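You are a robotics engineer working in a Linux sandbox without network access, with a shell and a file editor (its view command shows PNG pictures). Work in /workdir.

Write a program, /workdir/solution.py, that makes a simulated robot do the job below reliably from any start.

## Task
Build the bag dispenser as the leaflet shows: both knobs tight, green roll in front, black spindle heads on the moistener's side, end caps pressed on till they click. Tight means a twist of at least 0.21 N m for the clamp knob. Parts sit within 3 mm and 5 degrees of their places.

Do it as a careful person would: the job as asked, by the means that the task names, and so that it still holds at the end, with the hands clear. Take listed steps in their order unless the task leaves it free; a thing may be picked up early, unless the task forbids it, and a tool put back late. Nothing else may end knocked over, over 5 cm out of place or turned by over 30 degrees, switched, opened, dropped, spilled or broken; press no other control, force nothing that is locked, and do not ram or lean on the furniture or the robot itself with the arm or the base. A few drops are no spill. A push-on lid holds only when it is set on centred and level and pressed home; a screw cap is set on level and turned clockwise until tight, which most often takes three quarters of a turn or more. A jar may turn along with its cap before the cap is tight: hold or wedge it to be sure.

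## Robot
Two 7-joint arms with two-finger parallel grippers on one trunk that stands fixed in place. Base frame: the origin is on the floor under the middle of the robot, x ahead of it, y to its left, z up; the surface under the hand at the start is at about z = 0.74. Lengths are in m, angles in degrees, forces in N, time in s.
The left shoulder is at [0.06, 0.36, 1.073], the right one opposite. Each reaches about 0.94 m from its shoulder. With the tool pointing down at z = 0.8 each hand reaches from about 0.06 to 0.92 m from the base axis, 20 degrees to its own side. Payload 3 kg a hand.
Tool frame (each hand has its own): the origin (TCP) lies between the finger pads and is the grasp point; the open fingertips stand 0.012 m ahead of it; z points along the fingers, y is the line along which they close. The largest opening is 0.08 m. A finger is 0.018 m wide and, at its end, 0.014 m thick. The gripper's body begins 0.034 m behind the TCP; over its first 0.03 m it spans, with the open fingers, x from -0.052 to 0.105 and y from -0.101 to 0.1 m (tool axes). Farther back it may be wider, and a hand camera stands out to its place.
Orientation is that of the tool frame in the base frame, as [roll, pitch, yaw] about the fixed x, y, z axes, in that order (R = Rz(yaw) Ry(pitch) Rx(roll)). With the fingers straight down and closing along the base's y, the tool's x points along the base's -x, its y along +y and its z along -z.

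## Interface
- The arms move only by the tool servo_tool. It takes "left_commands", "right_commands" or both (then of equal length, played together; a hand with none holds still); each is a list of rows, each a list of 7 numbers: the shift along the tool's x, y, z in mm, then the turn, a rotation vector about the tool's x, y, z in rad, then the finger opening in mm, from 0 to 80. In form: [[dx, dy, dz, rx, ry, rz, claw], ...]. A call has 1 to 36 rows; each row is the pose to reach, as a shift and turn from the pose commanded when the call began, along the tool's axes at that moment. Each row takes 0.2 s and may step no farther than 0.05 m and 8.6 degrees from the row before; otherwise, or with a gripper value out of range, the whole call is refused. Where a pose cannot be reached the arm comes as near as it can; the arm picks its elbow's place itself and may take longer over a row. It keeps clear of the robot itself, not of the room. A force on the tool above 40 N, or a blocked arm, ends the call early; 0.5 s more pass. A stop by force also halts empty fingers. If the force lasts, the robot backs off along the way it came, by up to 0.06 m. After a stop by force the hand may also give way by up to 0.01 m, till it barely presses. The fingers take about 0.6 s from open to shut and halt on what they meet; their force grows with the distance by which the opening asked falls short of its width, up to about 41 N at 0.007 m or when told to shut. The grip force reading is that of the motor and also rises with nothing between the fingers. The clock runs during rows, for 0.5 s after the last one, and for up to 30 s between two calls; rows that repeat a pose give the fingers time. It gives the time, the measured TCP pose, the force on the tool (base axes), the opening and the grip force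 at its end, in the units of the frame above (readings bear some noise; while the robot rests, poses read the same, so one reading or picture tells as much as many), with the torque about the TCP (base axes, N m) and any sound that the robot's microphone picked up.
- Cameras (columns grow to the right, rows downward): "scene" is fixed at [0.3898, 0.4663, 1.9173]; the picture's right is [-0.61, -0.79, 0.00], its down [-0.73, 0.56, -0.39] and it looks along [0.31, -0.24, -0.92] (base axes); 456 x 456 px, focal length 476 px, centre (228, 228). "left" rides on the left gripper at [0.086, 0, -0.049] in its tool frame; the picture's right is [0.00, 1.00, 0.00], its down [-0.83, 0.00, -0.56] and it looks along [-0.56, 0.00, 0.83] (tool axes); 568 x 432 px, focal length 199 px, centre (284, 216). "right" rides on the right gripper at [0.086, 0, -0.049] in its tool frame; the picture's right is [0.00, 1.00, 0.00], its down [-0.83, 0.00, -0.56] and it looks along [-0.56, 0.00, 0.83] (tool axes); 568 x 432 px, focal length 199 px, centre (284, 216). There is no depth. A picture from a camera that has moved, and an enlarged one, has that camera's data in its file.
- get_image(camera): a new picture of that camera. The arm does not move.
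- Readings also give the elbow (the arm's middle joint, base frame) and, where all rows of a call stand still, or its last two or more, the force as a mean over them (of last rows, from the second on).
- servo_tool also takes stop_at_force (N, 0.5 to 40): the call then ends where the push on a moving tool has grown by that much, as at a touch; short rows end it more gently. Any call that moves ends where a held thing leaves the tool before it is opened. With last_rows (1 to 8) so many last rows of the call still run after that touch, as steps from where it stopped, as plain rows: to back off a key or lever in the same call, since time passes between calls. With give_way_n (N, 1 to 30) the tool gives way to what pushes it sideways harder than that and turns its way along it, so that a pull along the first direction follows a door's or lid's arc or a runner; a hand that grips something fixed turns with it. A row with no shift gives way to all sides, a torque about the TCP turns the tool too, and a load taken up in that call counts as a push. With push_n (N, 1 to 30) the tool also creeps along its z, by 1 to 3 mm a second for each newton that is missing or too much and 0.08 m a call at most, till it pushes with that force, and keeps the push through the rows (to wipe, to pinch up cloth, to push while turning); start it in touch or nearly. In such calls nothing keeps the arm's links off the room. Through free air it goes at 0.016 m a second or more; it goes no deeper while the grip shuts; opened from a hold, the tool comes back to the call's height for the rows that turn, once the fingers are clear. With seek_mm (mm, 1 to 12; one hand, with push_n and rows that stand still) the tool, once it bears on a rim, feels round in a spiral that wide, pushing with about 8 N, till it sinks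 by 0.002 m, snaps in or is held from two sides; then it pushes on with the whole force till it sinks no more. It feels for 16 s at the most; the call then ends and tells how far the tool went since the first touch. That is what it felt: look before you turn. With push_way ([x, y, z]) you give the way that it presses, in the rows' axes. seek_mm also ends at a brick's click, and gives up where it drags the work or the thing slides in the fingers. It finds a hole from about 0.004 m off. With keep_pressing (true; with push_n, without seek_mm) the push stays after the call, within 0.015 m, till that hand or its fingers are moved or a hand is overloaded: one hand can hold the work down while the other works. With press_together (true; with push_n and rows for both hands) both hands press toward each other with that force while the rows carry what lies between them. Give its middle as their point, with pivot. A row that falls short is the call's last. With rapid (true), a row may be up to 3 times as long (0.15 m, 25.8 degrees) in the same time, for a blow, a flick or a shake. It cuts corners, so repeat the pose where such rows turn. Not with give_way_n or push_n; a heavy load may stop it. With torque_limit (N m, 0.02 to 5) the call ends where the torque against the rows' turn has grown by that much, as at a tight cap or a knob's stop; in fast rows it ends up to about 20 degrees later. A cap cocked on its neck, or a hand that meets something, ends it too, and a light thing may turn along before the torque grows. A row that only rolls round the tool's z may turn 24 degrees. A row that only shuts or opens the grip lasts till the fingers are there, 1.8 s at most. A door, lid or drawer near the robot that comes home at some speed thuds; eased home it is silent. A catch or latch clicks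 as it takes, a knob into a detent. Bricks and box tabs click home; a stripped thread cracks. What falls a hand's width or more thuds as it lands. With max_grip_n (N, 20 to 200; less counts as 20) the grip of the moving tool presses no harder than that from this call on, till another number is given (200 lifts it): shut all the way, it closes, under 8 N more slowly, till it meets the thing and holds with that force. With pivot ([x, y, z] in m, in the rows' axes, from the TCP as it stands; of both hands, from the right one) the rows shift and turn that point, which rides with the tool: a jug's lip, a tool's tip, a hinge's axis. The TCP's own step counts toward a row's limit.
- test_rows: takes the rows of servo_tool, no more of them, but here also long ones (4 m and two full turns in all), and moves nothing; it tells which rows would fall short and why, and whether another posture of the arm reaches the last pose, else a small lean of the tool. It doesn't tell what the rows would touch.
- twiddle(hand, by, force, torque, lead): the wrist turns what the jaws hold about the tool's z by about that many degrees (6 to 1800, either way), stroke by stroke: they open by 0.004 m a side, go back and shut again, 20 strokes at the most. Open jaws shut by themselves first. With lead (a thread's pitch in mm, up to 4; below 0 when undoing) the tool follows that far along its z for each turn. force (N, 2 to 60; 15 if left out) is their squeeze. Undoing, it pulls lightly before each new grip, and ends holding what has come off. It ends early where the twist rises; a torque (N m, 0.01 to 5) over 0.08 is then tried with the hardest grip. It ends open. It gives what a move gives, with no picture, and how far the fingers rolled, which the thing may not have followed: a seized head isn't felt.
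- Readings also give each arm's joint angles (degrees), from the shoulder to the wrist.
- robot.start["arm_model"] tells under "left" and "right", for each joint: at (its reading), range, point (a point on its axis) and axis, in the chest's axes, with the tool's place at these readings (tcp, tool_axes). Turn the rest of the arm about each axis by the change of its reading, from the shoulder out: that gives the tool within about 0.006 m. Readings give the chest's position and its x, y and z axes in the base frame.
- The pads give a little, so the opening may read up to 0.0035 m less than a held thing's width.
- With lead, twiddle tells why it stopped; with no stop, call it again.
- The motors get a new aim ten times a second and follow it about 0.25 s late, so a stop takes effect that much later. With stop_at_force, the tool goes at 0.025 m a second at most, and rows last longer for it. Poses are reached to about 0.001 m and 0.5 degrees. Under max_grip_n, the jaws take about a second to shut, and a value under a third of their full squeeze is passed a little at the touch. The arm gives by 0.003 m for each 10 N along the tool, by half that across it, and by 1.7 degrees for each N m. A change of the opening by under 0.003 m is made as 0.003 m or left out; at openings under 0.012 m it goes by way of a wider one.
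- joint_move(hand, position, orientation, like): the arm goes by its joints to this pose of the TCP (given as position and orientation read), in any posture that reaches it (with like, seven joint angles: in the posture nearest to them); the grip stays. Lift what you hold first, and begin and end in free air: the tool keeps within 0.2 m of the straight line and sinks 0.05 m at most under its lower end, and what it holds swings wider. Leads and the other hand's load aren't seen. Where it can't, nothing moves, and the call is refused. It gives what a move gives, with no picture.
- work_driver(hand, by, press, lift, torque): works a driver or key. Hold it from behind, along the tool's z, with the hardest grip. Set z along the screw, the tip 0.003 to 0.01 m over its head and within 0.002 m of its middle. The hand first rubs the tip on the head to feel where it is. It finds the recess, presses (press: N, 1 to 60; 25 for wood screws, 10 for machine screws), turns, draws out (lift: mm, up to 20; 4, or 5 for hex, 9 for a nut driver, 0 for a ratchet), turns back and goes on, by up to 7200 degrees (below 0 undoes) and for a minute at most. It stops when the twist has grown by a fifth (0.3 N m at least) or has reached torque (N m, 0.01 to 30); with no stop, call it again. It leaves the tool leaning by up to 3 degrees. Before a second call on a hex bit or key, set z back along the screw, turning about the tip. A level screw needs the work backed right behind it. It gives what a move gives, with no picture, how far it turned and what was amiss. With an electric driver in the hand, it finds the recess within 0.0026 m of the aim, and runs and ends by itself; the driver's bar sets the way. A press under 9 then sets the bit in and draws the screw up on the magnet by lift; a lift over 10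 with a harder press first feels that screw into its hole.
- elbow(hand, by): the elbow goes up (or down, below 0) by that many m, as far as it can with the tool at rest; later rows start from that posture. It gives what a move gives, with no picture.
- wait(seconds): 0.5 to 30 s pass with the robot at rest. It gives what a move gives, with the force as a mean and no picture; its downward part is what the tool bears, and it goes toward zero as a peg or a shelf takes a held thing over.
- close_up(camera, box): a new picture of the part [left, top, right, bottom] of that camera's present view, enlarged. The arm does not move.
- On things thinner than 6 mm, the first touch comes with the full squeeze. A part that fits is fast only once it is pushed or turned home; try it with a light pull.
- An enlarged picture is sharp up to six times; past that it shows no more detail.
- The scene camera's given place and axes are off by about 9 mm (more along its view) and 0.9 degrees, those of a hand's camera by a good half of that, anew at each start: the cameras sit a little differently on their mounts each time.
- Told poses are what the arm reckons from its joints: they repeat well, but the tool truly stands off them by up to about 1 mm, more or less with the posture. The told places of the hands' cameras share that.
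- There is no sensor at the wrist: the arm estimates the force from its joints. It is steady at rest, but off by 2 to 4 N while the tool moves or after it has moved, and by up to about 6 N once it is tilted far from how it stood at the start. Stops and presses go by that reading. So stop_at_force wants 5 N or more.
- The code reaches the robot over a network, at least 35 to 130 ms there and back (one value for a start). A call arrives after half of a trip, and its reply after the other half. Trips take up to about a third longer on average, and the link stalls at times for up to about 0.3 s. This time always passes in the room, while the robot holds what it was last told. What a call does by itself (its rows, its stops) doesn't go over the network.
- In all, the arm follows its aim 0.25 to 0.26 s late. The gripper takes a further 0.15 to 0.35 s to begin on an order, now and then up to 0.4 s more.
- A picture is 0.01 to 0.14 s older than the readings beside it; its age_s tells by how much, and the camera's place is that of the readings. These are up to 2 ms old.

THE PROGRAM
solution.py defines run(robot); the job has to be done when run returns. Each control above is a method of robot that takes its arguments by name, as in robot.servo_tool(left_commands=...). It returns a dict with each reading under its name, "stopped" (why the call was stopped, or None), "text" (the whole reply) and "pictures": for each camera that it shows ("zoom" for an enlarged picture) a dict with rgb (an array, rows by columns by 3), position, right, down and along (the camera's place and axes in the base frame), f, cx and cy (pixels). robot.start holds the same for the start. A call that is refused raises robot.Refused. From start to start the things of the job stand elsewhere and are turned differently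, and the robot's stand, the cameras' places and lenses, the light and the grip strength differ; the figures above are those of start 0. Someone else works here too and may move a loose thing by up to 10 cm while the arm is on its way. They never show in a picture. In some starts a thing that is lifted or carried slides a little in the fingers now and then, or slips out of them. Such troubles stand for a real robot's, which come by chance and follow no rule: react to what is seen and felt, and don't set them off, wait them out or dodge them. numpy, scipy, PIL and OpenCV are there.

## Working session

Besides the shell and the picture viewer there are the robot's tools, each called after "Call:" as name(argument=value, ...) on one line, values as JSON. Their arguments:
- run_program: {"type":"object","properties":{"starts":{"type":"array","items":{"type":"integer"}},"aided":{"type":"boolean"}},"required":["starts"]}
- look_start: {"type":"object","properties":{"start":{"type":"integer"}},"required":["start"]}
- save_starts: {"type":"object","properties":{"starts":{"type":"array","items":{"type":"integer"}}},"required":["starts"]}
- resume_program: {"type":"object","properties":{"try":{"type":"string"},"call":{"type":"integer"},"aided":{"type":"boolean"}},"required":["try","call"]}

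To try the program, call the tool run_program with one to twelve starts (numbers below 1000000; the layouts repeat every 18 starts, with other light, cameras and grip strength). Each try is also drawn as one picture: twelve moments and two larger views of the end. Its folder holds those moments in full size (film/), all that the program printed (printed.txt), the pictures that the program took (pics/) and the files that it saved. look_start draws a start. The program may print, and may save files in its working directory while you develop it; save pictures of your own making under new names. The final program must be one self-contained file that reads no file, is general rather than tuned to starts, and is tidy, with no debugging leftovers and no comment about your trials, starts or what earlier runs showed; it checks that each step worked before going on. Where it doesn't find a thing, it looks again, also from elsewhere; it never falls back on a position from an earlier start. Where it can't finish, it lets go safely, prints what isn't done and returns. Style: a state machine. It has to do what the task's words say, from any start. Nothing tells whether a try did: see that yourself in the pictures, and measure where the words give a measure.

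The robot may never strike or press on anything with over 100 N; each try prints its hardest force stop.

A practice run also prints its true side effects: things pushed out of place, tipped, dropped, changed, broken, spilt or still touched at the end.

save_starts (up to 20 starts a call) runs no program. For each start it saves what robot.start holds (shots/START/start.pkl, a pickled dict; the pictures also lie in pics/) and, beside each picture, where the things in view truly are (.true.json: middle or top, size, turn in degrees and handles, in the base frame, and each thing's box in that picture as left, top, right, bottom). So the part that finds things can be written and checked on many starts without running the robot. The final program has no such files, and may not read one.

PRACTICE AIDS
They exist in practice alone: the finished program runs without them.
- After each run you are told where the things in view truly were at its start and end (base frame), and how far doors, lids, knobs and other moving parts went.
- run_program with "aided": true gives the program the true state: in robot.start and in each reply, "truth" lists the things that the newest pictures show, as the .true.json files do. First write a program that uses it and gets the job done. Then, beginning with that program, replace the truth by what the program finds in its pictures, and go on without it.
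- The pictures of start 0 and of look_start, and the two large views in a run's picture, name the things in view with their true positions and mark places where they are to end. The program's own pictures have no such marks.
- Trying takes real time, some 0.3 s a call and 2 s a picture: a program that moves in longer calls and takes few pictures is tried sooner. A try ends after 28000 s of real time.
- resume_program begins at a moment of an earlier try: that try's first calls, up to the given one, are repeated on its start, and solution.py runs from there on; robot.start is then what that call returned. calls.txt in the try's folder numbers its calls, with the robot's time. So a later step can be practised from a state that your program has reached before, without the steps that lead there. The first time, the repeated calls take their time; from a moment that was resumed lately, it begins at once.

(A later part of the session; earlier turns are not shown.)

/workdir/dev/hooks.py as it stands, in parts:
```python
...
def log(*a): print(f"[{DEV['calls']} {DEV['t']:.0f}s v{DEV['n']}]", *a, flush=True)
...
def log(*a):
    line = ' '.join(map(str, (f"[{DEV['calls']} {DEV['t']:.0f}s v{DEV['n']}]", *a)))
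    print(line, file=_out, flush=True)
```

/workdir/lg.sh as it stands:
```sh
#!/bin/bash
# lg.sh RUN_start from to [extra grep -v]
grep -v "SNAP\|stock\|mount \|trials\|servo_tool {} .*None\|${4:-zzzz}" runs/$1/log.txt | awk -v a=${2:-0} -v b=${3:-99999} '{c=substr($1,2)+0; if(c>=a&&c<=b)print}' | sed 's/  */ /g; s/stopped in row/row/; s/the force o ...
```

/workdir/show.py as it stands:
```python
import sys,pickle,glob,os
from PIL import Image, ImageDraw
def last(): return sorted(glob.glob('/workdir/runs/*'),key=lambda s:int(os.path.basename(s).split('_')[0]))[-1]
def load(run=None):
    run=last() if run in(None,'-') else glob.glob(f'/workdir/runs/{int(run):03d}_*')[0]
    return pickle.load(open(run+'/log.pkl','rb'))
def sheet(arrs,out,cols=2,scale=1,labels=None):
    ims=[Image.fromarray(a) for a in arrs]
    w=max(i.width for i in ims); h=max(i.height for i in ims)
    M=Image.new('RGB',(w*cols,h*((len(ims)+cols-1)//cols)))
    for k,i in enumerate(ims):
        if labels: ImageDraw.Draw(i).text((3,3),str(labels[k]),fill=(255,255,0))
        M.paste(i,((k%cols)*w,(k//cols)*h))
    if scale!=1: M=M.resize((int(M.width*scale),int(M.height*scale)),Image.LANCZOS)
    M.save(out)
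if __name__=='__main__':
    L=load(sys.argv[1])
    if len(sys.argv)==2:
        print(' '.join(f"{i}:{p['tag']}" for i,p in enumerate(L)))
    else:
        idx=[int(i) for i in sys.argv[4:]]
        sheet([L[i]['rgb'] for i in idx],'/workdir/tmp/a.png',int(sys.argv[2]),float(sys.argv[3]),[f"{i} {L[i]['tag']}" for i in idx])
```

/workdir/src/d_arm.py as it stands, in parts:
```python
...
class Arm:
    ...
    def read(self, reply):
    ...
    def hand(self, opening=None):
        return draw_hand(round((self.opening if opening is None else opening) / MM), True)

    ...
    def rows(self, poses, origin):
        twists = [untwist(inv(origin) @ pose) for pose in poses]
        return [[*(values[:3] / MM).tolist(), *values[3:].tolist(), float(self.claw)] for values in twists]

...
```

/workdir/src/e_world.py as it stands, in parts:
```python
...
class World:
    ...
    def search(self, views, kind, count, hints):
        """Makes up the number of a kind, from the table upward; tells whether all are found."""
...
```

Call:
run_program(starts=[164,165,166,167,168,169])

```text
start 164: the program ran to its end; ended at 1728 s after 845 calls; force stops 0; side effects: none; picture: runs/069_start164/film.png
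truly, at the start (base frame, m): dispenser base middle [0.773, 0.158, 0.754], turned 156.0 degrees; dispenser cheek middle [0.839, -0.091, 0.782], turned 33.0 degrees; dispenser cheek middle [0.885, 0.379, 0.782], turned 103.0 degrees; green produce roll middle [0.612, 0.482, 0.765], turned -172.0 degrees; roll spindle middle [0.615, -0.215, 0.766], turned 166.0 degrees; red produce roll middle [0.695, 0.429, 0.765], turned -171.0 degrees; roll spindle middle [0.673, -0.232, 0.766], turned 166.0 degrees; tongue bar middle [0.877, 0.579, 0.771], turned -117.0 degrees; notice plate middle [0.926, 0.553, 0.785], turned -117.0 degrees; finger moistener middle [0.84, -0.246, 0.756], turned 35.0 degrees; clamp knob middle [0.648, -0.069, 0.755], turned -74.0 degrees; clamp knob middle [0.724, -0.11, 0.755], turned -86.0 degrees; end cap middle [0.764, 0.504, 0.751], turned -140.0 degrees; end cap middle [0.65, 0.607, 0.751], turned 156.0 degrees; spindle rest middle [0.647, -0.212, 0.754], turned -106.0 degrees
truly, at the end (base frame, m): dispenser base middle [0.649, 0.138, 0.754], turned -89.0 degrees; dispenser cheek middle [0.65, 0.047, 0.79], turned -90.0 degrees; dispenser cheek middle [0.647, 0.229, 0.79], turned 90.0 degrees; green produce roll middle [0.613, 0.137, 0.792], turned -179.0 degrees; roll spindle middle [0.685, 0.135, 0.795], turned -179.0 degrees; red produce roll middle [0.685, 0.139, 0.792], turned -179.0 degrees; roll spindle middle [0.613, 0.135, 0.795], turned -178.0 degrees; tongue bar middle [0.577, 0.138, 0.828], turned -89.0 degrees; notice plate middle [0.721, 0.138, 0.842], turned -89.0 degrees; finger moistener middle [0.589, 0.021, 0.764], turned 80.0 degrees; clamp knob middle [0.651, 0.023, 0.768], turned -91.0 degrees; clamp knob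 middle [0.647, 0.253, 0.768], turned -132.0 degrees; end cap middle [0.683, 0.214, 0.795], turned 2.0 degrees; end cap middle [0.611, 0.214, 0.795], turned 2.0 degrees; bread bag roll middle [0.674, -0.587, 0.762], turned 0.0 degrees; snack bag roll middle [0.674, -0.662, 0.762], turned 0.0 degrees
While trying to hang the rolls on their spindles: a spindle does not go through.
The dispenser is built.

start 165: the program ran to its end; ended at 1875 s after 894 calls; force stops 0; side effects: none; picture: runs/069_start165/film.png
truly, at the start (base frame, m): dispenser base middle [0.769, 0.058, 0.754], turned 55.0 degrees; dispenser cheek middle [0.864, -0.235, 0.782], turned 66.0 degrees; dispenser cheek middle [0.958, 0.385, 0.782], turned -8.0 degrees; green produce roll middle [0.615, 0.345, 0.765], turned -174.0 degrees; roll spindle middle [0.645, -0.312, 0.766], turned 153.0 degrees; red produce roll middle [0.737, 0.341, 0.765], turned 178.0 degrees; roll spindle middle [0.697, -0.341, 0.766], turned 153.0 degrees; tongue bar middle [0.806, 0.438, 0.771], turned -90.0 degrees; notice plate middle [0.862, 0.438, 0.785], turned -90.0 degrees; finger moistener middle [0.862, -0.381, 0.756], turned -99.0 degrees; clamp knob middle [0.656, -0.175, 0.755], turned -83.0 degrees; clamp knob middle [0.594, -0.178, 0.755], turned -100.0 degrees; end cap middle [0.678, 0.405, 0.751], turned -165.0 degrees; end cap middle [0.634, 0.453, 0.751], turned -171.0 degrees; spindle rest middle [0.677, -0.316, 0.754], turned -120.0 degrees
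truly, at the end (base frame, m): dispenser base middle [0.674, 0.063, 0.754], turned -91.0 degrees; dispenser cheek middle [0.672, -0.028, 0.79], turned -92.0 degrees; dispenser cheek middle [0.675, 0.154, 0.79], turned 88.0 degrees; green produce roll middle [0.637, 0.065, 0.792], turned -2.0 degrees; roll spindle middle [0.71, 0.059, 0.795], turned 180.0 degrees; red produce roll middle [0.71, 0.064, 0.792], turned -1.0 degrees; roll spindle middle [0.638, 0.062, 0.795], turned 180.0 degrees; tongue bar middle [0.602, 0.065, 0.828], turned -90.0 degrees; notice plate middle [0.746, 0.061, 0.842], turned -90.0 degrees; finger moistener middle [0.611, -0.052, 0.764], turned -40.0 degrees; clamp knob middle [0.672, -0.052, 0.768], turned -83.0 degrees; clamp knob middle [0.675, 0.178, 0.768], turned -101.0 degrees; end cap middle [0.71, 0.138, 0.795], turned 179.0 degrees; end cap middle [0.638, 0.141, 0.795], turned 0.0 degrees; bread bag roll middle [0.674, -0.687, 0.762], turned 0.0 degrees; spindle rest middle [0.677, -0.316, 0.754], turned -120.0 degrees
While trying to set the notice plate and the tongue bar in their notches: the tongue bar does not go into its place.
The dispenser is built.

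start 166: the program ran to its end; ended at 1645 s after 754 calls; force stops 0; side effects: none; picture: runs/069_start166/film.png
truly, at the start (base frame, m): dispenser base middle [0.757, 0.093, 0.754], turned 148.0 degrees; dispenser cheek middle [0.856, -0.126, 0.782], turned -91.0 degrees; dispenser cheek middle [0.884, 0.327, 0.782], turned 93.0 degrees; green produce roll middle [0.623, 0.413, 0.765], turned -149.0 degrees; roll spindle middle [0.621, -0.308, 0.766], turned -164.0 degrees; red produce roll middle [0.721, 0.38, 0.765], turned -178.0 degrees; roll spindle middle [0.679, -0.293, 0.766], turned -164.0 degrees; tongue bar middle [0.834, 0.51, 0.771], turned -126.0 degrees; notice plate middle [0.88, 0.477, 0.785], turned -126.0 degrees; finger moistener middle [0.769, -0.212, 0.756], turned -155.0 degrees; clamp knob middle [0.591, -0.127, 0.755], turned -67.0 degrees; clamp knob middle [0.73, -0.124, 0.755], turned -134.0 degrees; end cap middle [0.661, 0.525, 0.751], turned 169.0 degrees; end cap middle [0.714, 0.504, 0.751], turned 179.0 degrees; spindle rest middle [0.647, -0.289, 0.754], turned -76.0 degrees
truly, at the end (base frame, m): dispenser base middle [0.65, 0.113, 0.754], turned -93.0 degrees; dispenser cheek middle [0.646, 0.022, 0.79], turned -94.0 degrees; dispenser cheek middle [0.654, 0.204, 0.79], turned 87.0 degrees; green produce roll middle [0.614, 0.114, 0.792], turned -3.0 degrees; roll spindle middle [0.614, 0.112, 0.795], turned 178.0 degrees; red produce roll middle [0.686, 0.113, 0.792], turned -2.0 degrees; roll spindle middle [0.686, 0.108, 0.795], turned 178.0 degrees; tongue bar middle [0.578, 0.117, 0.828], turned -92.0 degrees; notice plate middle [0.722, 0.109, 0.842], turned -92.0 degrees; finger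 moistener middle [0.584, 0.0, 0.764], turned -157.0 degrees; clamp knob middle [0.645, -0.002, 0.768], turned -83.0 degrees; clamp knob middle [0.655, 0.228, 0.768], turned 178.0 degrees; end cap middle [0.689, 0.187, 0.795], turned 175.0 degrees; end cap middle [0.617, 0.191, 0.795], turned -1.0 degrees; bread bag roll middle [0.674, -0.637, 0.762], turned 0.0 degrees; snack bag roll middle [0.674, -0.712, 0.762], turned 0.0 degrees
The dispenser is built.

start 167: the program ran to its end; ended at 1628 s after 778 calls; force stops 0; side effects: none; picture: runs/069_start167/film.png
truly, at the start (base frame, m): dispenser base middle [0.751, -0.103, 0.754], turned -1.0 degrees; dispenser cheek middle [0.827, -0.276, 0.782], turned -87.0 degrees; dispenser cheek middle [0.917, 0.119, 0.782], turned 66.0 degrees; green produce roll middle [0.616, 0.212, 0.765], turned -167.0 degrees; roll spindle middle [0.64, -0.443, 0.766], turned -179.0 degrees; red produce roll middle [0.7, 0.262, 0.765], turned 180.0 degrees; roll spindle middle [0.7, -0.444, 0.766], turned -179.0 degrees; tongue bar middle [0.826, 0.373, 0.771], turned -83.0 degrees; notice plate middle [0.881, 0.38, 0.785], turned -83.0 degrees; finger moistener middle [0.839, -0.388, 0.756], turned 65.0 degrees; clamp knob middle [0.623, -0.264, 0.755], turned 82.0 degrees; clamp knob middle [0.7, -0.23, 0.755], turned -100.0 degrees; end cap middle [0.604, 0.357, 0.751], turned 166.0 degrees; end cap middle [0.764, 0.413, 0.751], turned -170.0 degrees; spindle rest middle [0.671, -0.432, 0.754], turned -92.0 degrees; plate block middle [0.853, 0.376, 0.75], turned -83.0 degrees
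truly, at the end (base frame, m): dispenser base middle [0.648, -0.034, 0.754], turned -91.0 degrees; dispenser cheek middle [0.647, -0.125, 0.79], turned -92.0 degrees; dispenser cheek middle [0.65, 0.057, 0.79], turned 88.0 degrees; green produce roll middle [0.612, -0.032, 0.792], turned 179.0 degrees; roll spindle middle [0.612, -0.036, 0.795], turned 180.0 degrees; red produce roll middle [0.684, -0.034, 0.792], turned -1.0 degrees; roll spindle middle [0.684, -0.038, 0.795], turned 179.0 degrees; tongue bar middle [0.576, -0.032, 0.828], turned -91.0 degrees; notice plate middle [0.72, -0.037, 0.842], turned -91.0 degrees; finger moistener middle [0.584, -0.149, 0.764], turned 94.0 degrees; clamp knob middle [0.65, 0.081, 0.768], turned 5.0 degrees; clamp knob middle [0.646, -0.149, 0.768], turned -106.0 degrees; end cap middle [0.685, 0.041, 0.795], turned 0.0 degrees; end cap middle [0.613, 0.043, 0.795], turned 178.0 degrees; spindle rest middle [0.671, -0.432, 0.754], turned -92.0 degrees; figure seven tile middle [0.746, 0.729, 0.78], turned -90.0 degrees
While trying to set the cheeks on the base: the cheek has slipped in the fingers.
The dispenser is built.

start 168: the program ran to its end; ended at 1551 s after 698 calls; force stops 0; side effects: none; picture: runs/069_start168/film.png
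truly, at the start (base frame, m): dispenser base middle [0.697, 0.053, 0.754], turned -121.0 degrees; dispenser cheek middle [0.867, -0.202, 0.782], turned -114.0 degrees; dispenser cheek middle [0.951, 0.232, 0.782], turned -87.0 degrees; green produce roll middle [0.637, 0.306, 0.765], turned -168.0 degrees; roll spindle middle [0.623, -0.385, 0.766], turned 172.0 degrees; red produce roll middle [0.724, 0.293, 0.765], turned 180.0 degrees; roll spindle middle [0.682, -0.396, 0.766], turned 172.0 degrees; tongue bar middle [0.829, 0.416, 0.771], turned -115.0 degrees; notice plate middle [0.879, 0.392, 0.785], turned -115.0 degrees; finger moistener middle [0.852, -0.39, 0.756], turned -60.0 degrees; clamp knob middle [0.72, -0.153, 0.755], turned -61.0 degrees; clamp knob middle [0.644, -0.214, 0.755], turned -81.0 degrees; end cap middle [0.621, 0.427, 0.751], turned -178.0 degrees; end cap middle [0.687, 0.439, 0.751], turned -147.0 degrees; spindle rest middle [0.655, -0.379, 0.754], turned -101.0 degrees; plate block middle [0.854, 0.404, 0.75], turned -115.0 degrees
truly, at the end (base frame, m): dispenser base middle [0.671, 0.051, 0.754], turned -91.0 degrees; dispenser cheek middle [0.669, -0.04, 0.79], turned -92.0 degrees; dispenser cheek middle [0.673, 0.142, 0.79], turned 88.0 degrees; green produce roll middle [0.635, 0.05, 0.792], turned 179.0 degrees; red produce roll middle [0.707, 0.05, 0.792], turned 180.0 degrees; roll spindle middle [0.635, 0.05, 0.795], turned 179.0 degrees; tongue bar middle [0.6, 0.052, 0.828], turned -91.0 degrees; notice plate middle [0.743, 0.047, 0.842], turned -91.0 degrees; finger moistener middle [0.608, -0.064, 0.764], turned -1.0 degrees; clamp knob middle [0.669, -0.064, 0.768], turned -69.0 degrees; clamp knob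 middle [0.673, 0.166, 0.768], turned -132.0 degrees; end cap middle [0.709, 0.126, 0.795], turned 0.0 degrees; end cap middle [0.636, 0.129, 0.795], turned 179.0 degrees; spindle rest middle [0.655, -0.379, 0.754], turned -101.0 degrees; bread bag roll middle [0.674, -0.737, 0.762], turned 0.0 degrees; plate block middle [0.855, 0.403, 0.75], turned -115.0 degrees
While trying to screw both knobs tight: the knob is not where it was thought to be.
The dispenser is built.

start 169: the program ran to its end; ended at 1585 s after 717 calls; force stops 0; side effects: none; picture: runs/069_start169/film.png
truly, at the start (base frame, m): dispenser base middle [0.731, 0.119, 0.754], turned -99.0 degrees; dispenser cheek middle [0.877, -0.107, 0.782], turned 89.0 degrees; dispenser cheek middle [0.967, 0.295, 0.782], turned -22.0 degrees; green produce roll middle [0.636, 0.418, 0.765], turned 166.0 degrees; roll spindle middle [0.653, -0.325, 0.766], turned -169.0 degrees; red produce roll middle [0.717, 0.428, 0.765], turned 179.0 degrees; roll spindle middle [0.712, -0.316, 0.766], turned -169.0 degrees; tongue bar middle [0.837, 0.518, 0.771], turned -118.0 degrees; notice plate middle [0.886, 0.491, 0.785], turned -118.0 degrees; finger moistener middle [0.819, -0.279, 0.756], turned 111.0 degrees; clamp knob middle [0.636, -0.134, 0.755], turned -101.0 degrees; clamp knob middle [0.723, -0.137, 0.755], turned -73.0 degrees; end cap middle [0.722, 0.574, 0.751], turned 158.0 degrees; end cap middle [0.595, 0.508, 0.751], turned 159.0 degrees; spindle rest middle [0.681, -0.308, 0.754], turned -82.0 degrees
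truly, at the end (base frame, m): dispenser base middle [0.703, 0.12, 0.754], turned -89.0 degrees; dispenser cheek middle [0.702, 0.211, 0.79], turned 90.0 degrees; dispenser cheek middle [0.706, 0.029, 0.79], turned -90.0 degrees; green produce roll middle [0.667, 0.119, 0.792], turned 2.0 degrees; roll spindle middle [0.668, 0.116, 0.795], turned 2.0 degrees; red produce roll middle [0.74, 0.121, 0.792], turned 2.0 degrees; tongue bar middle [0.632, 0.119, 0.828], turned -88.0 degrees; notice plate middle [0.776, 0.121, 0.842], turned -88.0 degrees; finger moistener middle [0.644, 0.003, 0.764], turned 125.0 degrees; clamp knob middle [0.701, 0.235, 0.768], turned -104.0 degrees; clamp knob middle [0.706, 0.005, 0.768], turned -73.0 degrees; end cap middle [0.665, 0.195, 0.795], turned 2.0 degrees; end cap middle [0.737, 0.197, 0.795], turned 2.0 degrees; bread bag roll middle [0.674, -0.637, 0.762], turned 0.0 degrees; snack bag roll middle [0.674, -0.712, 0.762], turned 0.0 degrees; freezer sticker box middle [0.809, -0.633, 0.77], turned -87.0 degrees
While trying to set the cheeks on the base: the cheek is not where it was thought to be.
While trying to put the moistener in its ring: the moistener has slipped in the fingers.
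The dispenser is built.
```

```bash
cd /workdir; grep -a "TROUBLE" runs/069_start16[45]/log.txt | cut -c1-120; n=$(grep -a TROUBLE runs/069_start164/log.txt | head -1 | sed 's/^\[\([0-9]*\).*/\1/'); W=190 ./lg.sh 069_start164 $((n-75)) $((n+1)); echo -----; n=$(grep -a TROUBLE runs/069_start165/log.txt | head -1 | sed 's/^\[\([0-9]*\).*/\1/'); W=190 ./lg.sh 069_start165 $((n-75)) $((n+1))
```

```text
runs/069_start164/log.txt:[464 1080s v122] TROUBLE ROLLS a spindle does not go through
runs/069_start165/log.txt:[797 1679s v212] TROUBLE PLATES the tongue bar does not go into its place
[389 988s v108] sight base 0.86 [0.25 -0.06 0. ] [-0.02 0. -0.07] red roll 0.63 [0. 0. 0.] [-0. 0. -0.02]
[397 998s v108] take spindle right [593.3 -287.8 772. ] [180. 12. -106.5] [685.4 59.1 802. ] [180. 12. -89.3]
[399 1002s v109] measure right spindle 0.84 [0.97 -0.36 0. ] [0. 0. 0.07]
[400 1006s v109] right servo_tool {'stop_at_force': 15} [593.5 -287.2 772.2] [179.9 12. -106.6] F [-1.1 -0.3 0.6] M [-0.09 -0.35 0.1 ] w 37.2 0.1 | None {}
[403 1009s v110] measure right spindle held 0.89 [0.39 0.46 0.11] [0.01 0.07 -0.04]
[406 1014s v112] sight base 0.70 [-0.78 1. 0.04] [-0.05 -0.04 -0.05] spindle 0.92 [0.24 0.03 -0.11] [0. -0. 0.03]
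[412 1019s v114] sight base 0.79 [0.01 0.21 0.07] [-0.04 -0.03 -0.1 ] spindle 0.91 [-0.04 0. 0.01] [0. 0.02 -0.01]
[421 1030s v114] right servo_tool {'stop_at_force': 7} [688.6 -85.6 802.1] [179.7 12.1 -89.6] F [0.2 -1. 0. ] M [-0.14 -0.22 0.01] w 22.7 36.9 | row 4 (right hand): touch
[422 1031s v114] right servo_tool {'stop_at_force': 9} [688.6 -85.5 802.4] [179.7 12.1 -89.6] F [-0.8 -0.6 -0.3] M [-0.17 -0.29 -0.09] w 22.7 36.7 | row 3 (right hand): touch
[423 1032s v114] right servo_tool {'stop_at_force': 11} [688.4 -85.5 802.1] [179.7 12.1 -89.6] F [-2.4 -2.5 0.1] M [-0.13 -0.39 0. ] w 22.7 36.7 | row 3 (right hand): touch
[426 1034s v116] sight base 0.67 [-0.3 0.72 0.3 ] [-0.06 -0.05 -0.54] spindle 0.48 [-0.15 -0.41 0.17] [-0.01 -0.54 -0.13]
[432 1038s v118] sight base 0.73 [0.15 0.28 0.06] [-0.01 -0.01 0.04] spindle 0.91 [-0.01 0.48 -0.74] [0.02 2.31 0.5 ]
[441 1049s v118] right servo_tool {'stop_at_force': 7} [688.2 -85.7 802.2] [-180. 13.6 -90.5] F [0.1 -2.6 1.4] M [-0.09 -0.16 0.07] w 22.7 36.7 | row 4 (right hand): touch
[442 1050s v118] right servo_tool {'stop_at_force': 9} [687.5 -85.9 802.2] [-180. 13.8 -90.6] F [-1.2 -0.5 -1.8] M [0.02 -0.22 0.01] w 22.7 36.5 | row 3 (right hand): touch
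[443 1051s v118] right servo_tool {'stop_at_force': 11} [687.5 -85.7 801.9] [179.9 13.7 -90.4] F [-0.8 -2. -0.1] M [0.08 -0.17 -0.02] w 22.7 36.6 | row 3 (right hand): touch
[446 1052s v120] sight base 0.84 [-0.02 0.3 0.1 ] [-0. -0.04 -0.24] spindle 0.47 [0.19 0.34 -0.03] [0. -0.04 0.71]
[452 1057s v122] sight base 0.82 [-0.21 -0.32 0.19] [0.02 -0.01 0.05] spindle 0.85 [-0.36 -0.32 -0.52] [0.02 1.84 -0.61]
[461 1073s v122] right servo_tool {'stop_at_force': 7} [687.2 38.8 802.8] [-179.6 15.4 -90.7] F [-0.3 -1. -0.1] M [-0.03 -0.07 0.07] w 23.0 36.5 | row 32 (right hand): touch
[462 1074s v122] right servo_tool {'stop_at_force': 9} [687.2 38.8 802.8] [-179.6 15.4 -90.7] F [-1.9 -1.5 1.6] M [-0.07 -0.16 0.04] w 23.0 37.3 | row 3 (right hand): touch
[463 1076s v122] right servo_tool {'stop_at_force': 11} [687.2 38.8 802.8] [-179.6 15.4 -90.7] F [0.5 -1.8 -1.6] M [0.05 0.04 0.05] w 23.0 37.1 | row 3 (right hand): touch
[464 1080s v122] TROUBLE ROLLS a spindle does not go through
[464 1080s v122] STATE RECOVER
-----
[725 1542s v194] left servo_tool {'stop_at_force': 14} [745.1 57.6 890. ] [179.8 -2.8 88.9] F [3.7 -0.4 0. ] M [-0.33 0.1 0.02] w 5.0 28.5 | None {}
[726 1550s v194] left servo_tool {'stop_at_force': 14} [745.2 60.8 885.7] [-179.8 0. 89.6] F [2.2 -0.2 0.4] M [-0.3 0.28 0.02] w 5.0 28.7 | None {}
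[728 1554s v194] left servo_tool {'stop_at_force': 16} [746.7 60.4 870.2] [-179.9 -0.2 89.6] F [-1.7 0.3 6.3] M [-0.09 0.34 0.21] w 5.0 27.7 | None {}
[728 1554s v194] short [0.51 0.86 0.92]
[732 1558s v196] sight base 0.59 [-0.09 0.13 0.01] [-0.21 0.07 -0.02] notice plate 0.92 [0.47 0.43 0.49] [-0.01 0.07 0.17]
[732 1558s v196] left notice plate [0.38 0.18 0.59]
[732 1558s v196] take tongue bar left [785.7 438.2 775.5] [180. 0. 90.5] [602.2 65.5 832.8] [-179.8 -0.1 89.4]
[734 1563s v197] measure left tongue bar 0.7 [0.89 0.12 0. ] [0. 0. -0.35]
[735 1567s v197] left servo_tool {'stop_at_force': 15} [785.8 437.1 775.4] [179.7 0.3 90.4] F [1.1 -0.1 -0.1] M [-0.23 0.27 0.08] w 33.0 0.1 | None {}
[741 1573s v198] measure left tongue bar held 0.76 [-0.34 0.33 0.46] [0.01 -0.23 0.15]
[744 1581s v200] sight base 0.56 [-0.58 0.07 0.32] [-0.01 0.1 0.07] tongue bar 0.81 [-0.33 -0.14 0.07] [-0.11 0.04 -0.09]
[750 1587s v202] sight base 0.52 [0.16 -0.82 -0.37] [-0.04 0.12 0.08] tongue bar 0.58 [-1.89 -0.12 0.77] [0.07 1.08 0.38]
[756 1592s v204] sight base 0.60 [0.18 0.1 0.06] [0.16 0.14 -0.18] tongue bar 0.72 [-1.76 0.39 0.7 ] [-0.09 0.98 -0.01]
[761 1605s v204] left servo_tool {'stop_at_force': 14} [601.5 61. 852.6] [179.3 -1.2 88.6] F [7.7 -0.7 0.2] M [-0.28 0.11 0.23] w 4.6 28.2 | None {}
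[762 1612s v204] left servo_tool {'stop_at_force': 14} [601.6 61.4 848.4] [179.9 1.3 89.3] F [3.5 -1.2 -0.8] M [-0.32 0.15 0.33] w 4.6 28.0 | None {}
[764 1616s v204] left servo_tool {'stop_at_force': 16} [601.7 62.5 840.6] [179.2 1.7 89.1] F [4. -0.7 -0.4] M [-0.31 0.07 0.34] w 4.6 28.0 | row 12 (left hand): touch
[764 1616s v204] short [-0.35 1.15 8.82]
[767 1618s v206] sight base 0.59 [-0.14 0.53 0.09] [-0. 0.08 0.08] tongue bar 0.81 [0.01 -0.09 -0.26] [0.21 0.48 -0.18]
[773 1623s v208] sight base 0.52 [0.18 -0.31 0.48] [0.05 0.05 -0.13] tongue bar 0.73 [-0.53 0.23 0.43] [0.04 1.27 0.16]
[778 1636s v208] left servo_tool {'stop_at_force': 14} [601.6 61.4 852.8] [179.5 0.7 88.6] F [6. -1.9 -1.2] M [-0.09 -0.06 0.2 ] w 4.6 27.7 | None {}
[779 1644s v208] left servo_tool {'stop_at_force': 14} [601.9 62.4 848.9] [179.6 3.1 88.8] F [2.3 -0.8 0.6] M [-0.07 0.19 0.28] w 4.6 28.1 | None {}
[781 1647s v208] left servo_tool {'stop_at_force': 16} [601.8 62.2 840.6] [180. 3.4 88.8] F [5. -0.3 -0.2] M [-0.11 0.28 0.27] w 4.6 28.3 | row 11 (left hand): touch
[781 1647s v208] short [0.4 0.87 8.82]
[784 1650s v210] sight base 0.51 [-0.2 0.5 0.41] [-0.04 0.1 0.1 ] tongue bar 0.84 [0.41 -0.09 -0.34] [0.2 1.01 -0.17]
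[788 1653s v212] sight base 0.62 [0.42 -1.08 0.09] [-0.12 -0.01 -0.23] tongue bar 0.84 [0.66 0.15 -0.23] [0.15 -0.27 -0.03]
[793 1666s v212] left servo_tool {'stop_at_force': 14} [601.6 63.3 852.1] [-179.6 1.4 88.8] F [8.5 -1.4 -3. ] M [-0.21 0.16 0.44] w 4.6 27.2 | None {}
[794 1673s v212] left servo_tool {'stop_at_force': 14} [601.4 64.6 848.5] [-179.5 3.8 89.5] F [5.4 -0.8 -1.2] M [-0.15 0.23 0.4 ] w 4.6 27.7 | None {}
[796 1677s v212] left servo_tool {'stop_at_force': 16} [601.7 63.7 840.7] [-179.7 4.4 89.3] F [6. 0.4 0. ] M [-0.1 0.49 0.17] w 4.6 27.8 | row 11 (left hand): touch
[796 1677s v212] short [0.34 0.94 8.92]
[797 1679s v212] TROUBLE PLATES the tongue bar does not go into its place
[797 1679s v212] STATE RECOVER
```

```bash
cd /workdir && W=190 ./lg.sh 069_start165 798 870; python3 off.py 69.164 3 .75 113 114 115 116 117 118
```

```text
[799 1687s v213] measure left tongue bar held 0.76 [1.77 -0.01 -0.71] [0.16 0.25 -0.04]
[804 1692s v213] left servo_tool {'stop_at_force': 7} [801.9 174.4 767.7] [-179.2 4.5 88.1] F [0.8 0.1 2.7] M [-0.13 0.55 0.1 ] w 4.6 28.1 | None {}
[807 1696s v214] measure left tongue bar 0.72 [0.56 0.02 -0. ] [0. 0. -0.12]
[808 1702s v214] STATE SURVEY
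[825 1736s v222] STATE BASE
[825 1736s v222] STATE CHEEKS
[825 1736s v222] STATE KNOBS
[825 1736s v222] STATE ROLLS
[825 1736s v222] STATE CAPS
[825 1736s v222] STATE PLATES
[825 1736s v222] take tongue bar left [801.1 175. 767.5] [180. 0. 88.3] [602.3 65.6 832.7] [-179.9 0. 89.6]
[827 1754s v223] measure left tongue bar 0.64 [0.65 0.53 0. ] [0. 0. -0.47]
[828 1757s v223] left servo_tool {'stop_at_force': 15} [801.5 174.2 768.4] [179.9 -0.1 87.6] F [-0.7 0. 0.1] M [-0.2 0.09 0.07] w 32.6 0.1 | None {}
[834 1764s v224] measure left tongue bar held 0.75 [0.87 -0.06 0.65] [-0.09 -0.63 0.2 ]
[837 1771s v226] sight base 0.62 [-0.01 -0.58 0.19] [0.12 0.07 -0.26] tongue bar 0.81 [-0.23 0.13 0.66] [-0.07 0.58 -0.02]
[843 1777s v228] sight base 0.52 [-0.32 0.17 0.19] [-0.01 0.12 0.12] tongue bar 0.73 [-1.32 -0.05 0.46] [-0.03 0.74 -0.07]
[848 1790s v228] left servo_tool {'stop_at_force': 14} [601.7 63.9 852.4] [179.3 -2.4 88.7] F [5.4 -1.8 -1.8] M [-0.08 0.14 0.23] w 4.6 28.5 | None {}
[849 1797s v228] left servo_tool {'stop_at_force': 14} [601.7 65. 848.2] [179.5 0. 89. ] F [2.9 -0.4 -0.5] M [-0.33 0.32 0.21] w 4.6 28.4 | None {}
[851 1801s v228] left servo_tool {'stop_at_force': 16} [601.8 65.6 832. ] [179.8 0.2 89.3] F [2.6 0.9 5.8] M [-0.13 0.44 0.25] w 4.6 28.2 | None {}
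[851 1801s v228] short [-0.07 0.21 0.26]
[855 1805s v230] sight base 0.62 [0.21 -0.32 0.25] [-0.39 0.07 0.02] tongue bar 0.59 [1.04 0.25 -0.22] [-0.05 0.05 0.58]
[855 1805s v230] left tongue bar [0.86 0.15 -0.75]
[857 1811s v231] measure left plate block 0.92 [0.84 1.49 0. ] [0. 0. -0.]
[857 1811s v231] slide 25.956147443512375 14 [747.3 438. 759. ] [-180. 14. -179.9]
[859 1815s v231] left servo_tool {'stop_at_force': 25} [773.2 437.8 762.9] [179.9 13.8 -179.6] F [-0.6 0.1 -0.3] M [-0.39 0.21 0.05] w 80.0 0.1 | None {}
[861 1818s v232] measure left plate block 0.93 [-0.45 -0.63 0. ] [0. 0. 0.26]
[861 1818s v232] STATE MOISTENER
[861 1818s v232] take moistener right [862.3 -381.3 763. ] [180. 12. 180.] [610.4 -51.4 771.5] [179.6 11.9 -120.9]
[863 1823s v233] measure right moistener 0.74 [1.72 -0.7 0. ] [0. 0. 0.]
[864 1827s v233] right servo_tool {'stop_at_force': 15} [864.2 -381.9 763.4] [179.9 12.2 -179.9] F [0.6 1.2 -1. ] M [0.06 0.26 -0.26] w 54.2 0.1 | None {}
[870 1833s v234] measure right moistener held 0.53 [-1.61 -0.86 0.83] [-0.03 0.59 0.01]
```

View /workdir/tmp/a.png

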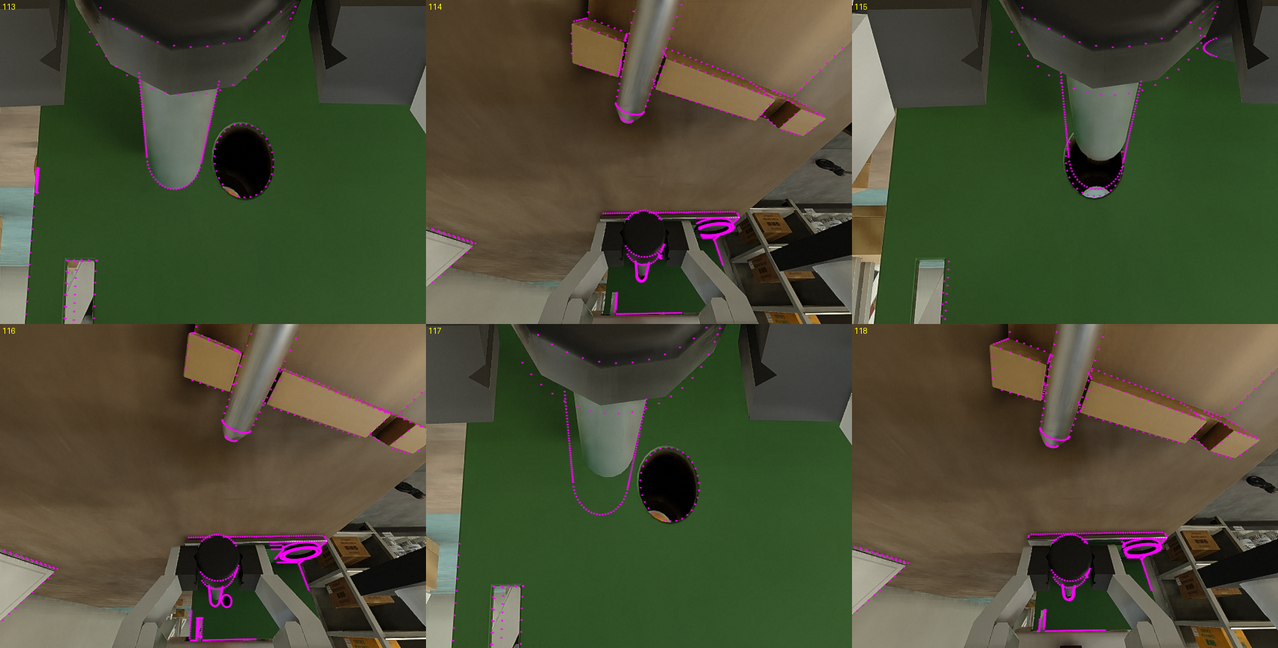

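```bash
cd /workdir && cat > st.py <<'EOF'
import glob,re,sys,collections
runs=[d for d in sorted(glob.glob('runs/*')) if int(d[5:8])>=int(sys.argv[1])]
n=collections.Counter();odd=[]
for d in runs:
    try:L=open(d+'/log.txt',errors='ignore').read().splitlines()
    except: continue
    cur=None
    for l in L:
        m=re.search(r'\] take (.*?) (left|right) ',l)
        if m: cur=m.group(1);n[cur,'take']+=1
        if cur=='spindle' and "'stop_at_force': 11}" in l and 'touch' not in l and 'force on the tool' in l or (cur=='spindle' and "'stop_at_force': 11}" in l and 'stopped in row' in l): n[cur,'blocked']+=1;odd.append((d[5:],cur,l[:6],re.search(r'\} \[(.*?)\]',l).group(1)))
        m=re.search(r'short \[(.*)\]',l)
        if m:
            z=float(m.group(1).split()[2]);n[cur,'sink']+=1
            if z>(5 if cur in('tongue bar','notice plate') else 1.4): n[cur,'short']+=1;odd.append((d[5:],cur,l[:6],z))
        if "'stop_at_force': 14}" in l and 'stopped in row' in l: n[cur,'sway stop']+=1;odd.append((d[5:],cur,l[:6],'sway'))
print(sorted(n.items()))
g=collections.defaultdict(list)
for o in odd:g[o[1],o[0]].append(o[3] if not isinstance(o[3],str) else ' '.join(o[3].split()))
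for k in sorted(g):print(k,g[k])
EOF
python3 st.py 59
```

```text
[(('cheek', 'short'), 11), (('cheek', 'sink'), 124), (('cheek', 'take'), 145), (('end cap', 'take'), 262), (('green roll', 'take'), 59), (('knob', 'short'), 27), (('knob', 'sink'), 122), (('knob', 'take'), 137), (('moistener', 'short'), 18), (('moistener', 'sink'), 60), (('moistener', 'take'), 62), (('notice plate', 'short'), 7), (('notice plate', 'sink'), 61), (('notice plate', 'take'), 59), (('red roll', 'take'), 77), (('spindle', 'blocked'), 4), (('spindle', 'take'), 116), (('tongue bar', 'short'), 10), (('tongue bar', 'sink'), 64), (('tongue bar', 'take'), 60)]
('cheek', '060_start109') [18.81]
('cheek', '060_start122') [18.92]
('cheek', '066_start150') [19.97]
('cheek', '067_start155') [17.19]
('cheek', '068_start159') [19.3, 18.62]
('cheek', '068_start160') [18.8, 18.84, 19.32]
('cheek', '069_start164') [18.55]
('cheek', '069_start166') [18.34]
('knob', '059_start117') [7.32]
('knob', '059_start119') [9.07, 8.91]
('knob', '059_start120') [7.55]
('knob', '061_start126') [8.81]
('knob', '061_start127') [1.68]
('knob', '061_start128') [1.55]
('knob', '061_start130') [9.05]
('knob', '062_start132') [8.59]
('knob', '062_start134') [8.86]
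('knob', '063_start139') [6.87]
('knob', '063_start140') [7.62, 1.44]
('knob', '065_start144') [8.9]
('knob', '066_start148') [9.08]
('knob', '066_start149') [8.44]
('knob', '066_start150') [8.83]
('knob', '066_start152') [9.41]
('knob', '067_start155') [8.9]
('knob', '067_start157') [6.42]
('knob', '068_start159') [7.52]
('knob', '068_start160') [7.14, 1.49]
('knob', '068_start162') [8.75]
('knob', '069_start165') [7.12]
('knob', '069_start166') [8.98]
('knob', '069_start167') [8.11]
('moistener', '059_start117') [6.46, 7.14, 7.13, 6.9, 6.87, 6.93]
('moistener', '060_start110') [4.3]
('moistener', '062_start135') [4.79]
('moistener', '063_start137') [5.8]
('moistener', '065_start146') [4.82]
('moistener', '066_start148') [5.09]
('moistener', '066_start151') [5.34]
('moistener', '067_start153') [4.88]
('moistener', '067_start156') [4.59]
('moistener', '067_start157') [3.87]
('moistener', '068_start158') [5.03]
('moistener', '068_start159') [4.71]
('moistener', '069_start167') [4.63]
('notice plate', '063_start140') [6.4, 7.33, 7.06, 6.37, 6.41, 6.51]
('notice plate', '066_start148') [5.86]
('spindle', '066_start152') ['613.4 -216.8 801.4']
('spindle', '069_start164') ['688.4 -85.5 802.1', '687.5 -85.7 801.9', '687.2 38.8 802.8']
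('tongue bar', '059_start116') [10.05]
('tongue bar', '060_start122') [15.38]
('tongue bar', '062_start135') [9.7, 10.07, 9.92]
('tongue bar', '069_start165') [8.82, 8.82, 8.92]
('tongue bar', '069_start168') [10.27, 9.87]
```

```bash
cd /workdir && cat > tg.py <<'EOF'
import glob,re,sys,collections,numpy as np
runs=[d for d in sorted(glob.glob('runs/*')) if int(d[5:8])>=int(sys.argv[1])]
name=sys.argv[2];rows=[]
V=lambda s:np.array(s.split(),float)
for d in runs:
    try:L=open(d+'/log.txt',errors='ignore').read().splitlines()
    except: continue
    cur=None
    for l in L:
        m=re.search(r'\] take (.*?) (left|right) ',l)
        if m: cur=m.group(1);free=0;drift=0;pitch=0;hand=m.group(2)
        if cur!=name:continue
        m=re.search(r'measure \w+ '+name+r' held [\d.]+ \[(.*?)\] \[(.*?)\]',l)
        if m: free+=V(m.group(1))[0];pitch+=V(m.group(2))[1]
        m=re.search(r'sight base .*'+name+r' [\d.]+ \[(.*?)\] \[(.*?)\]',l)
        if m: drift+=V(m.group(1))[0];pitch+=V(m.group(2))[1]
        m=re.search(r'short \[(.*)\]',l)
        if m: rows.append((round(free+drift,1),round(free,1),round(drift,1),round(pitch,1),V(m.group(1)).round(1).tolist(),d[5:].replace('start',''),hand[0]))
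for r in sorted(rows):print(*r)
EOF
python3 tg.py 59 "tongue bar"
```

```text
-4.8 -0.3 -4.5 3.6 [0.4, 0.9, 8.8] 069_165 l
-4.3 -0.3 -4.0 1.9 [-0.4, 1.2, 8.8] 069_165 l
-3.8 -0.3 -3.4 4.4 [0.3, 0.9, 8.9] 069_165 l
-2.8 -2.9 0.2 1.2 [-0.4, 0.7, 1.1] 067_156 l
-2.6 -0.8 -1.8 1.7 [0.3, 1.0, 0.3] 059_117 l
-2.3 0.1 -2.5 1.6 [-0.6, 0.9, 0.4] 067_153 l
-2.0 0.6 -2.6 2.2 [1.1, 0.2, 9.9] 069_168 l
-1.8 0.6 -2.4 2.7 [-0.1, 0.2, 1.6] 069_168 l
-1.4 0.3 -1.7 0.8 [-0.5, 0.0, 1.4] 061_128 l
-1.3 1.2 -2.5 1.9 [-0.2, 0.5, 0.3] 069_166 l
-1.2 -0.2 -1.0 1.5 [0.4, -0.3, 1.2] 062_135 r
-1.2 1.1 -2.3 2.2 [-0.6, 0.3, 2.3] 059_116 l
-1.0 -1.4 0.4 1.6 [-0.0, 0.4, -0.1] 059_119 l
-1.0 -1.0 0.0 1.4 [0.7, 0.2, 0.3] 069_167 l
-1.0 -0.3 -0.7 0.6 [0.5, 0.2, 1.2] 066_149 l
-0.9 -0.5 -0.4 0.4 [0.3, -0.2, 0.1] 068_162 l
-0.9 -0.5 -0.4 1.1 [-1.0, 0.5, 15.4] 060_122 l
-0.9 0.6 -1.5 1.2 [0.6, -0.1, 10.3] 069_168 l
-0.8 -0.7 -0.1 0.2 [0.2, 0.5, 0.0] 059_121 l
-0.8 -0.3 -0.4 0.7 [-0.4, 0.1, 1.4] 062_134 l
-0.7 0.9 -1.6 0.7 [-0.1, 0.2, 0.3] 069_165 l
-0.7 1.1 -1.8 1.6 [0.7, 0.1, 10.0] 059_116 l
-0.5 -0.2 -0.3 0.9 [0.4, 0.1, 0.7] 068_160 l
-0.5 0.4 -0.9 0.9 [0.3, -0.1, 0.6] 063_137 l
-0.4 -0.4 -0.0 0.2 [0.8, 0.9, 0.4] 068_158 l
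-0.4 0.1 -0.5 0.6 [0.2, 0.8, 0.3] 061_127 l
-0.3 -0.3 -0.0 0.6 [-0.1, -0.3, 0.4] 060_124 l
-0.2 0.2 -0.4 0.8 [0.4, 0.1, 0.6] 069_169 l
-0.2 0.3 -0.5 0.7 [0.6, 0.4, 0.5] 060_123 l
-0.1 -0.1 0.1 0.1 [0.8, 0.5, -0.0] 065_144 l
-0.1 0.8 -0.9 2.6 [-0.1, 0.3, 3.5] 066_151 l
-0.1 1.2 -1.3 0.7 [0.1, 0.7, 0.6] 069_164 l
-0.0 -0.2 0.2 -0.1 [-0.2, 0.9, 3.8] 065_147 l
-0.0 0.3 -0.4 1.1 [0.2, 0.2, 0.8] 063_140 l
0.1 0.6 -0.5 0.1 [0.4, 0.3, 0.6] 065_145 l
0.1 0.8 -0.8 0.9 [0.6, 0.5, 1.2] 067_155 l
0.2 0.6 -0.3 -0.1 [-0.2, 0.8, 0.3] 063_139 l
0.3 1.0 -0.7 0.9 [0.4, 0.3, 1.2] 066_152 l
0.4 0.7 -0.3 0.4 [0.2, 0.1, 0.9] 063_136 l
0.4 1.4 -1.0 0.8 [0.6, -0.3, 1.6] 068_159 l
0.6 0.8 -0.2 -0.3 [0.6, 0.6, 0.2] 067_157 l
0.7 1.8 -1.1 0.9 [0.4, 0.5, 1.1] 061_130 l
0.9 1.0 -0.1 -0.7 [0.5, 0.1, 0.7] 061_126 l
1.1 1.2 -0.1 -0.4 [-0.3, 1.0, 0.3] 059_120 l
1.2 0.2 1.0 0.1 [0.2, 0.8, 3.5] 065_142 l
1.2 1.2 -0.0 -0.2 [-0.0, 0.2, 0.6] 061_129 l
1.3 -0.5 1.8 -3.6 [0.2, 0.8, 0.9] 060_122 l
1.3 0.0 1.2 -1.4 [0.6, 0.2, 0.8] 065_146 l
1.3 0.3 1.0 0.0 [0.3, -0.2, 0.4] 061_131 l
1.3 2.5 -1.2 -0.9 [0.6, 0.3, -0.6] 066_148 l
1.4 1.1 0.3 -0.8 [0.2, 0.4, 1.8] 068_161 l
1.4 1.6 -0.2 0.3 [0.5, 0.6, -0.8] 065_143 l
1.4 1.9 -0.5 0.2 [0.7, 0.2, -0.0] 067_150 l
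1.5 0.3 1.2 -3.8 [0.0, 0.4, 2.1] 063_138 l
1.8 1.8 -0.1 -0.0 [0.8, 1.0, 0.6] 060_125 l
1.9 0.4 1.6 0.1 [0.1, 0.5, 0.7] 067_154 l
1.9 1.6 0.3 -0.9 [-0.0, 1.0, -0.1] 059_118 l
2.1 0.7 1.4 0.2 [0.4, 0.0, 0.2] 068_163 l
2.6 1.4 1.2 -0.3 [0.9, 0.7, -0.7] 060_110 l
3.0 1.2 1.8 -4.0 [1.4, 0.8, 2.0] 063_141 l
3.1 1.2 1.9 -1.6 [-0.3, 0.5, 9.7] 062_135 l
3.1 1.2 2.0 -1.6 [0.9, -0.0, 1.2] 062_132 l
4.0 1.2 2.8 -2.4 [-1.0, 0.4, 10.1] 062_135 l
4.5 1.2 3.3 -3.0 [-1.0, 0.6, 9.9] 062_135 l
```

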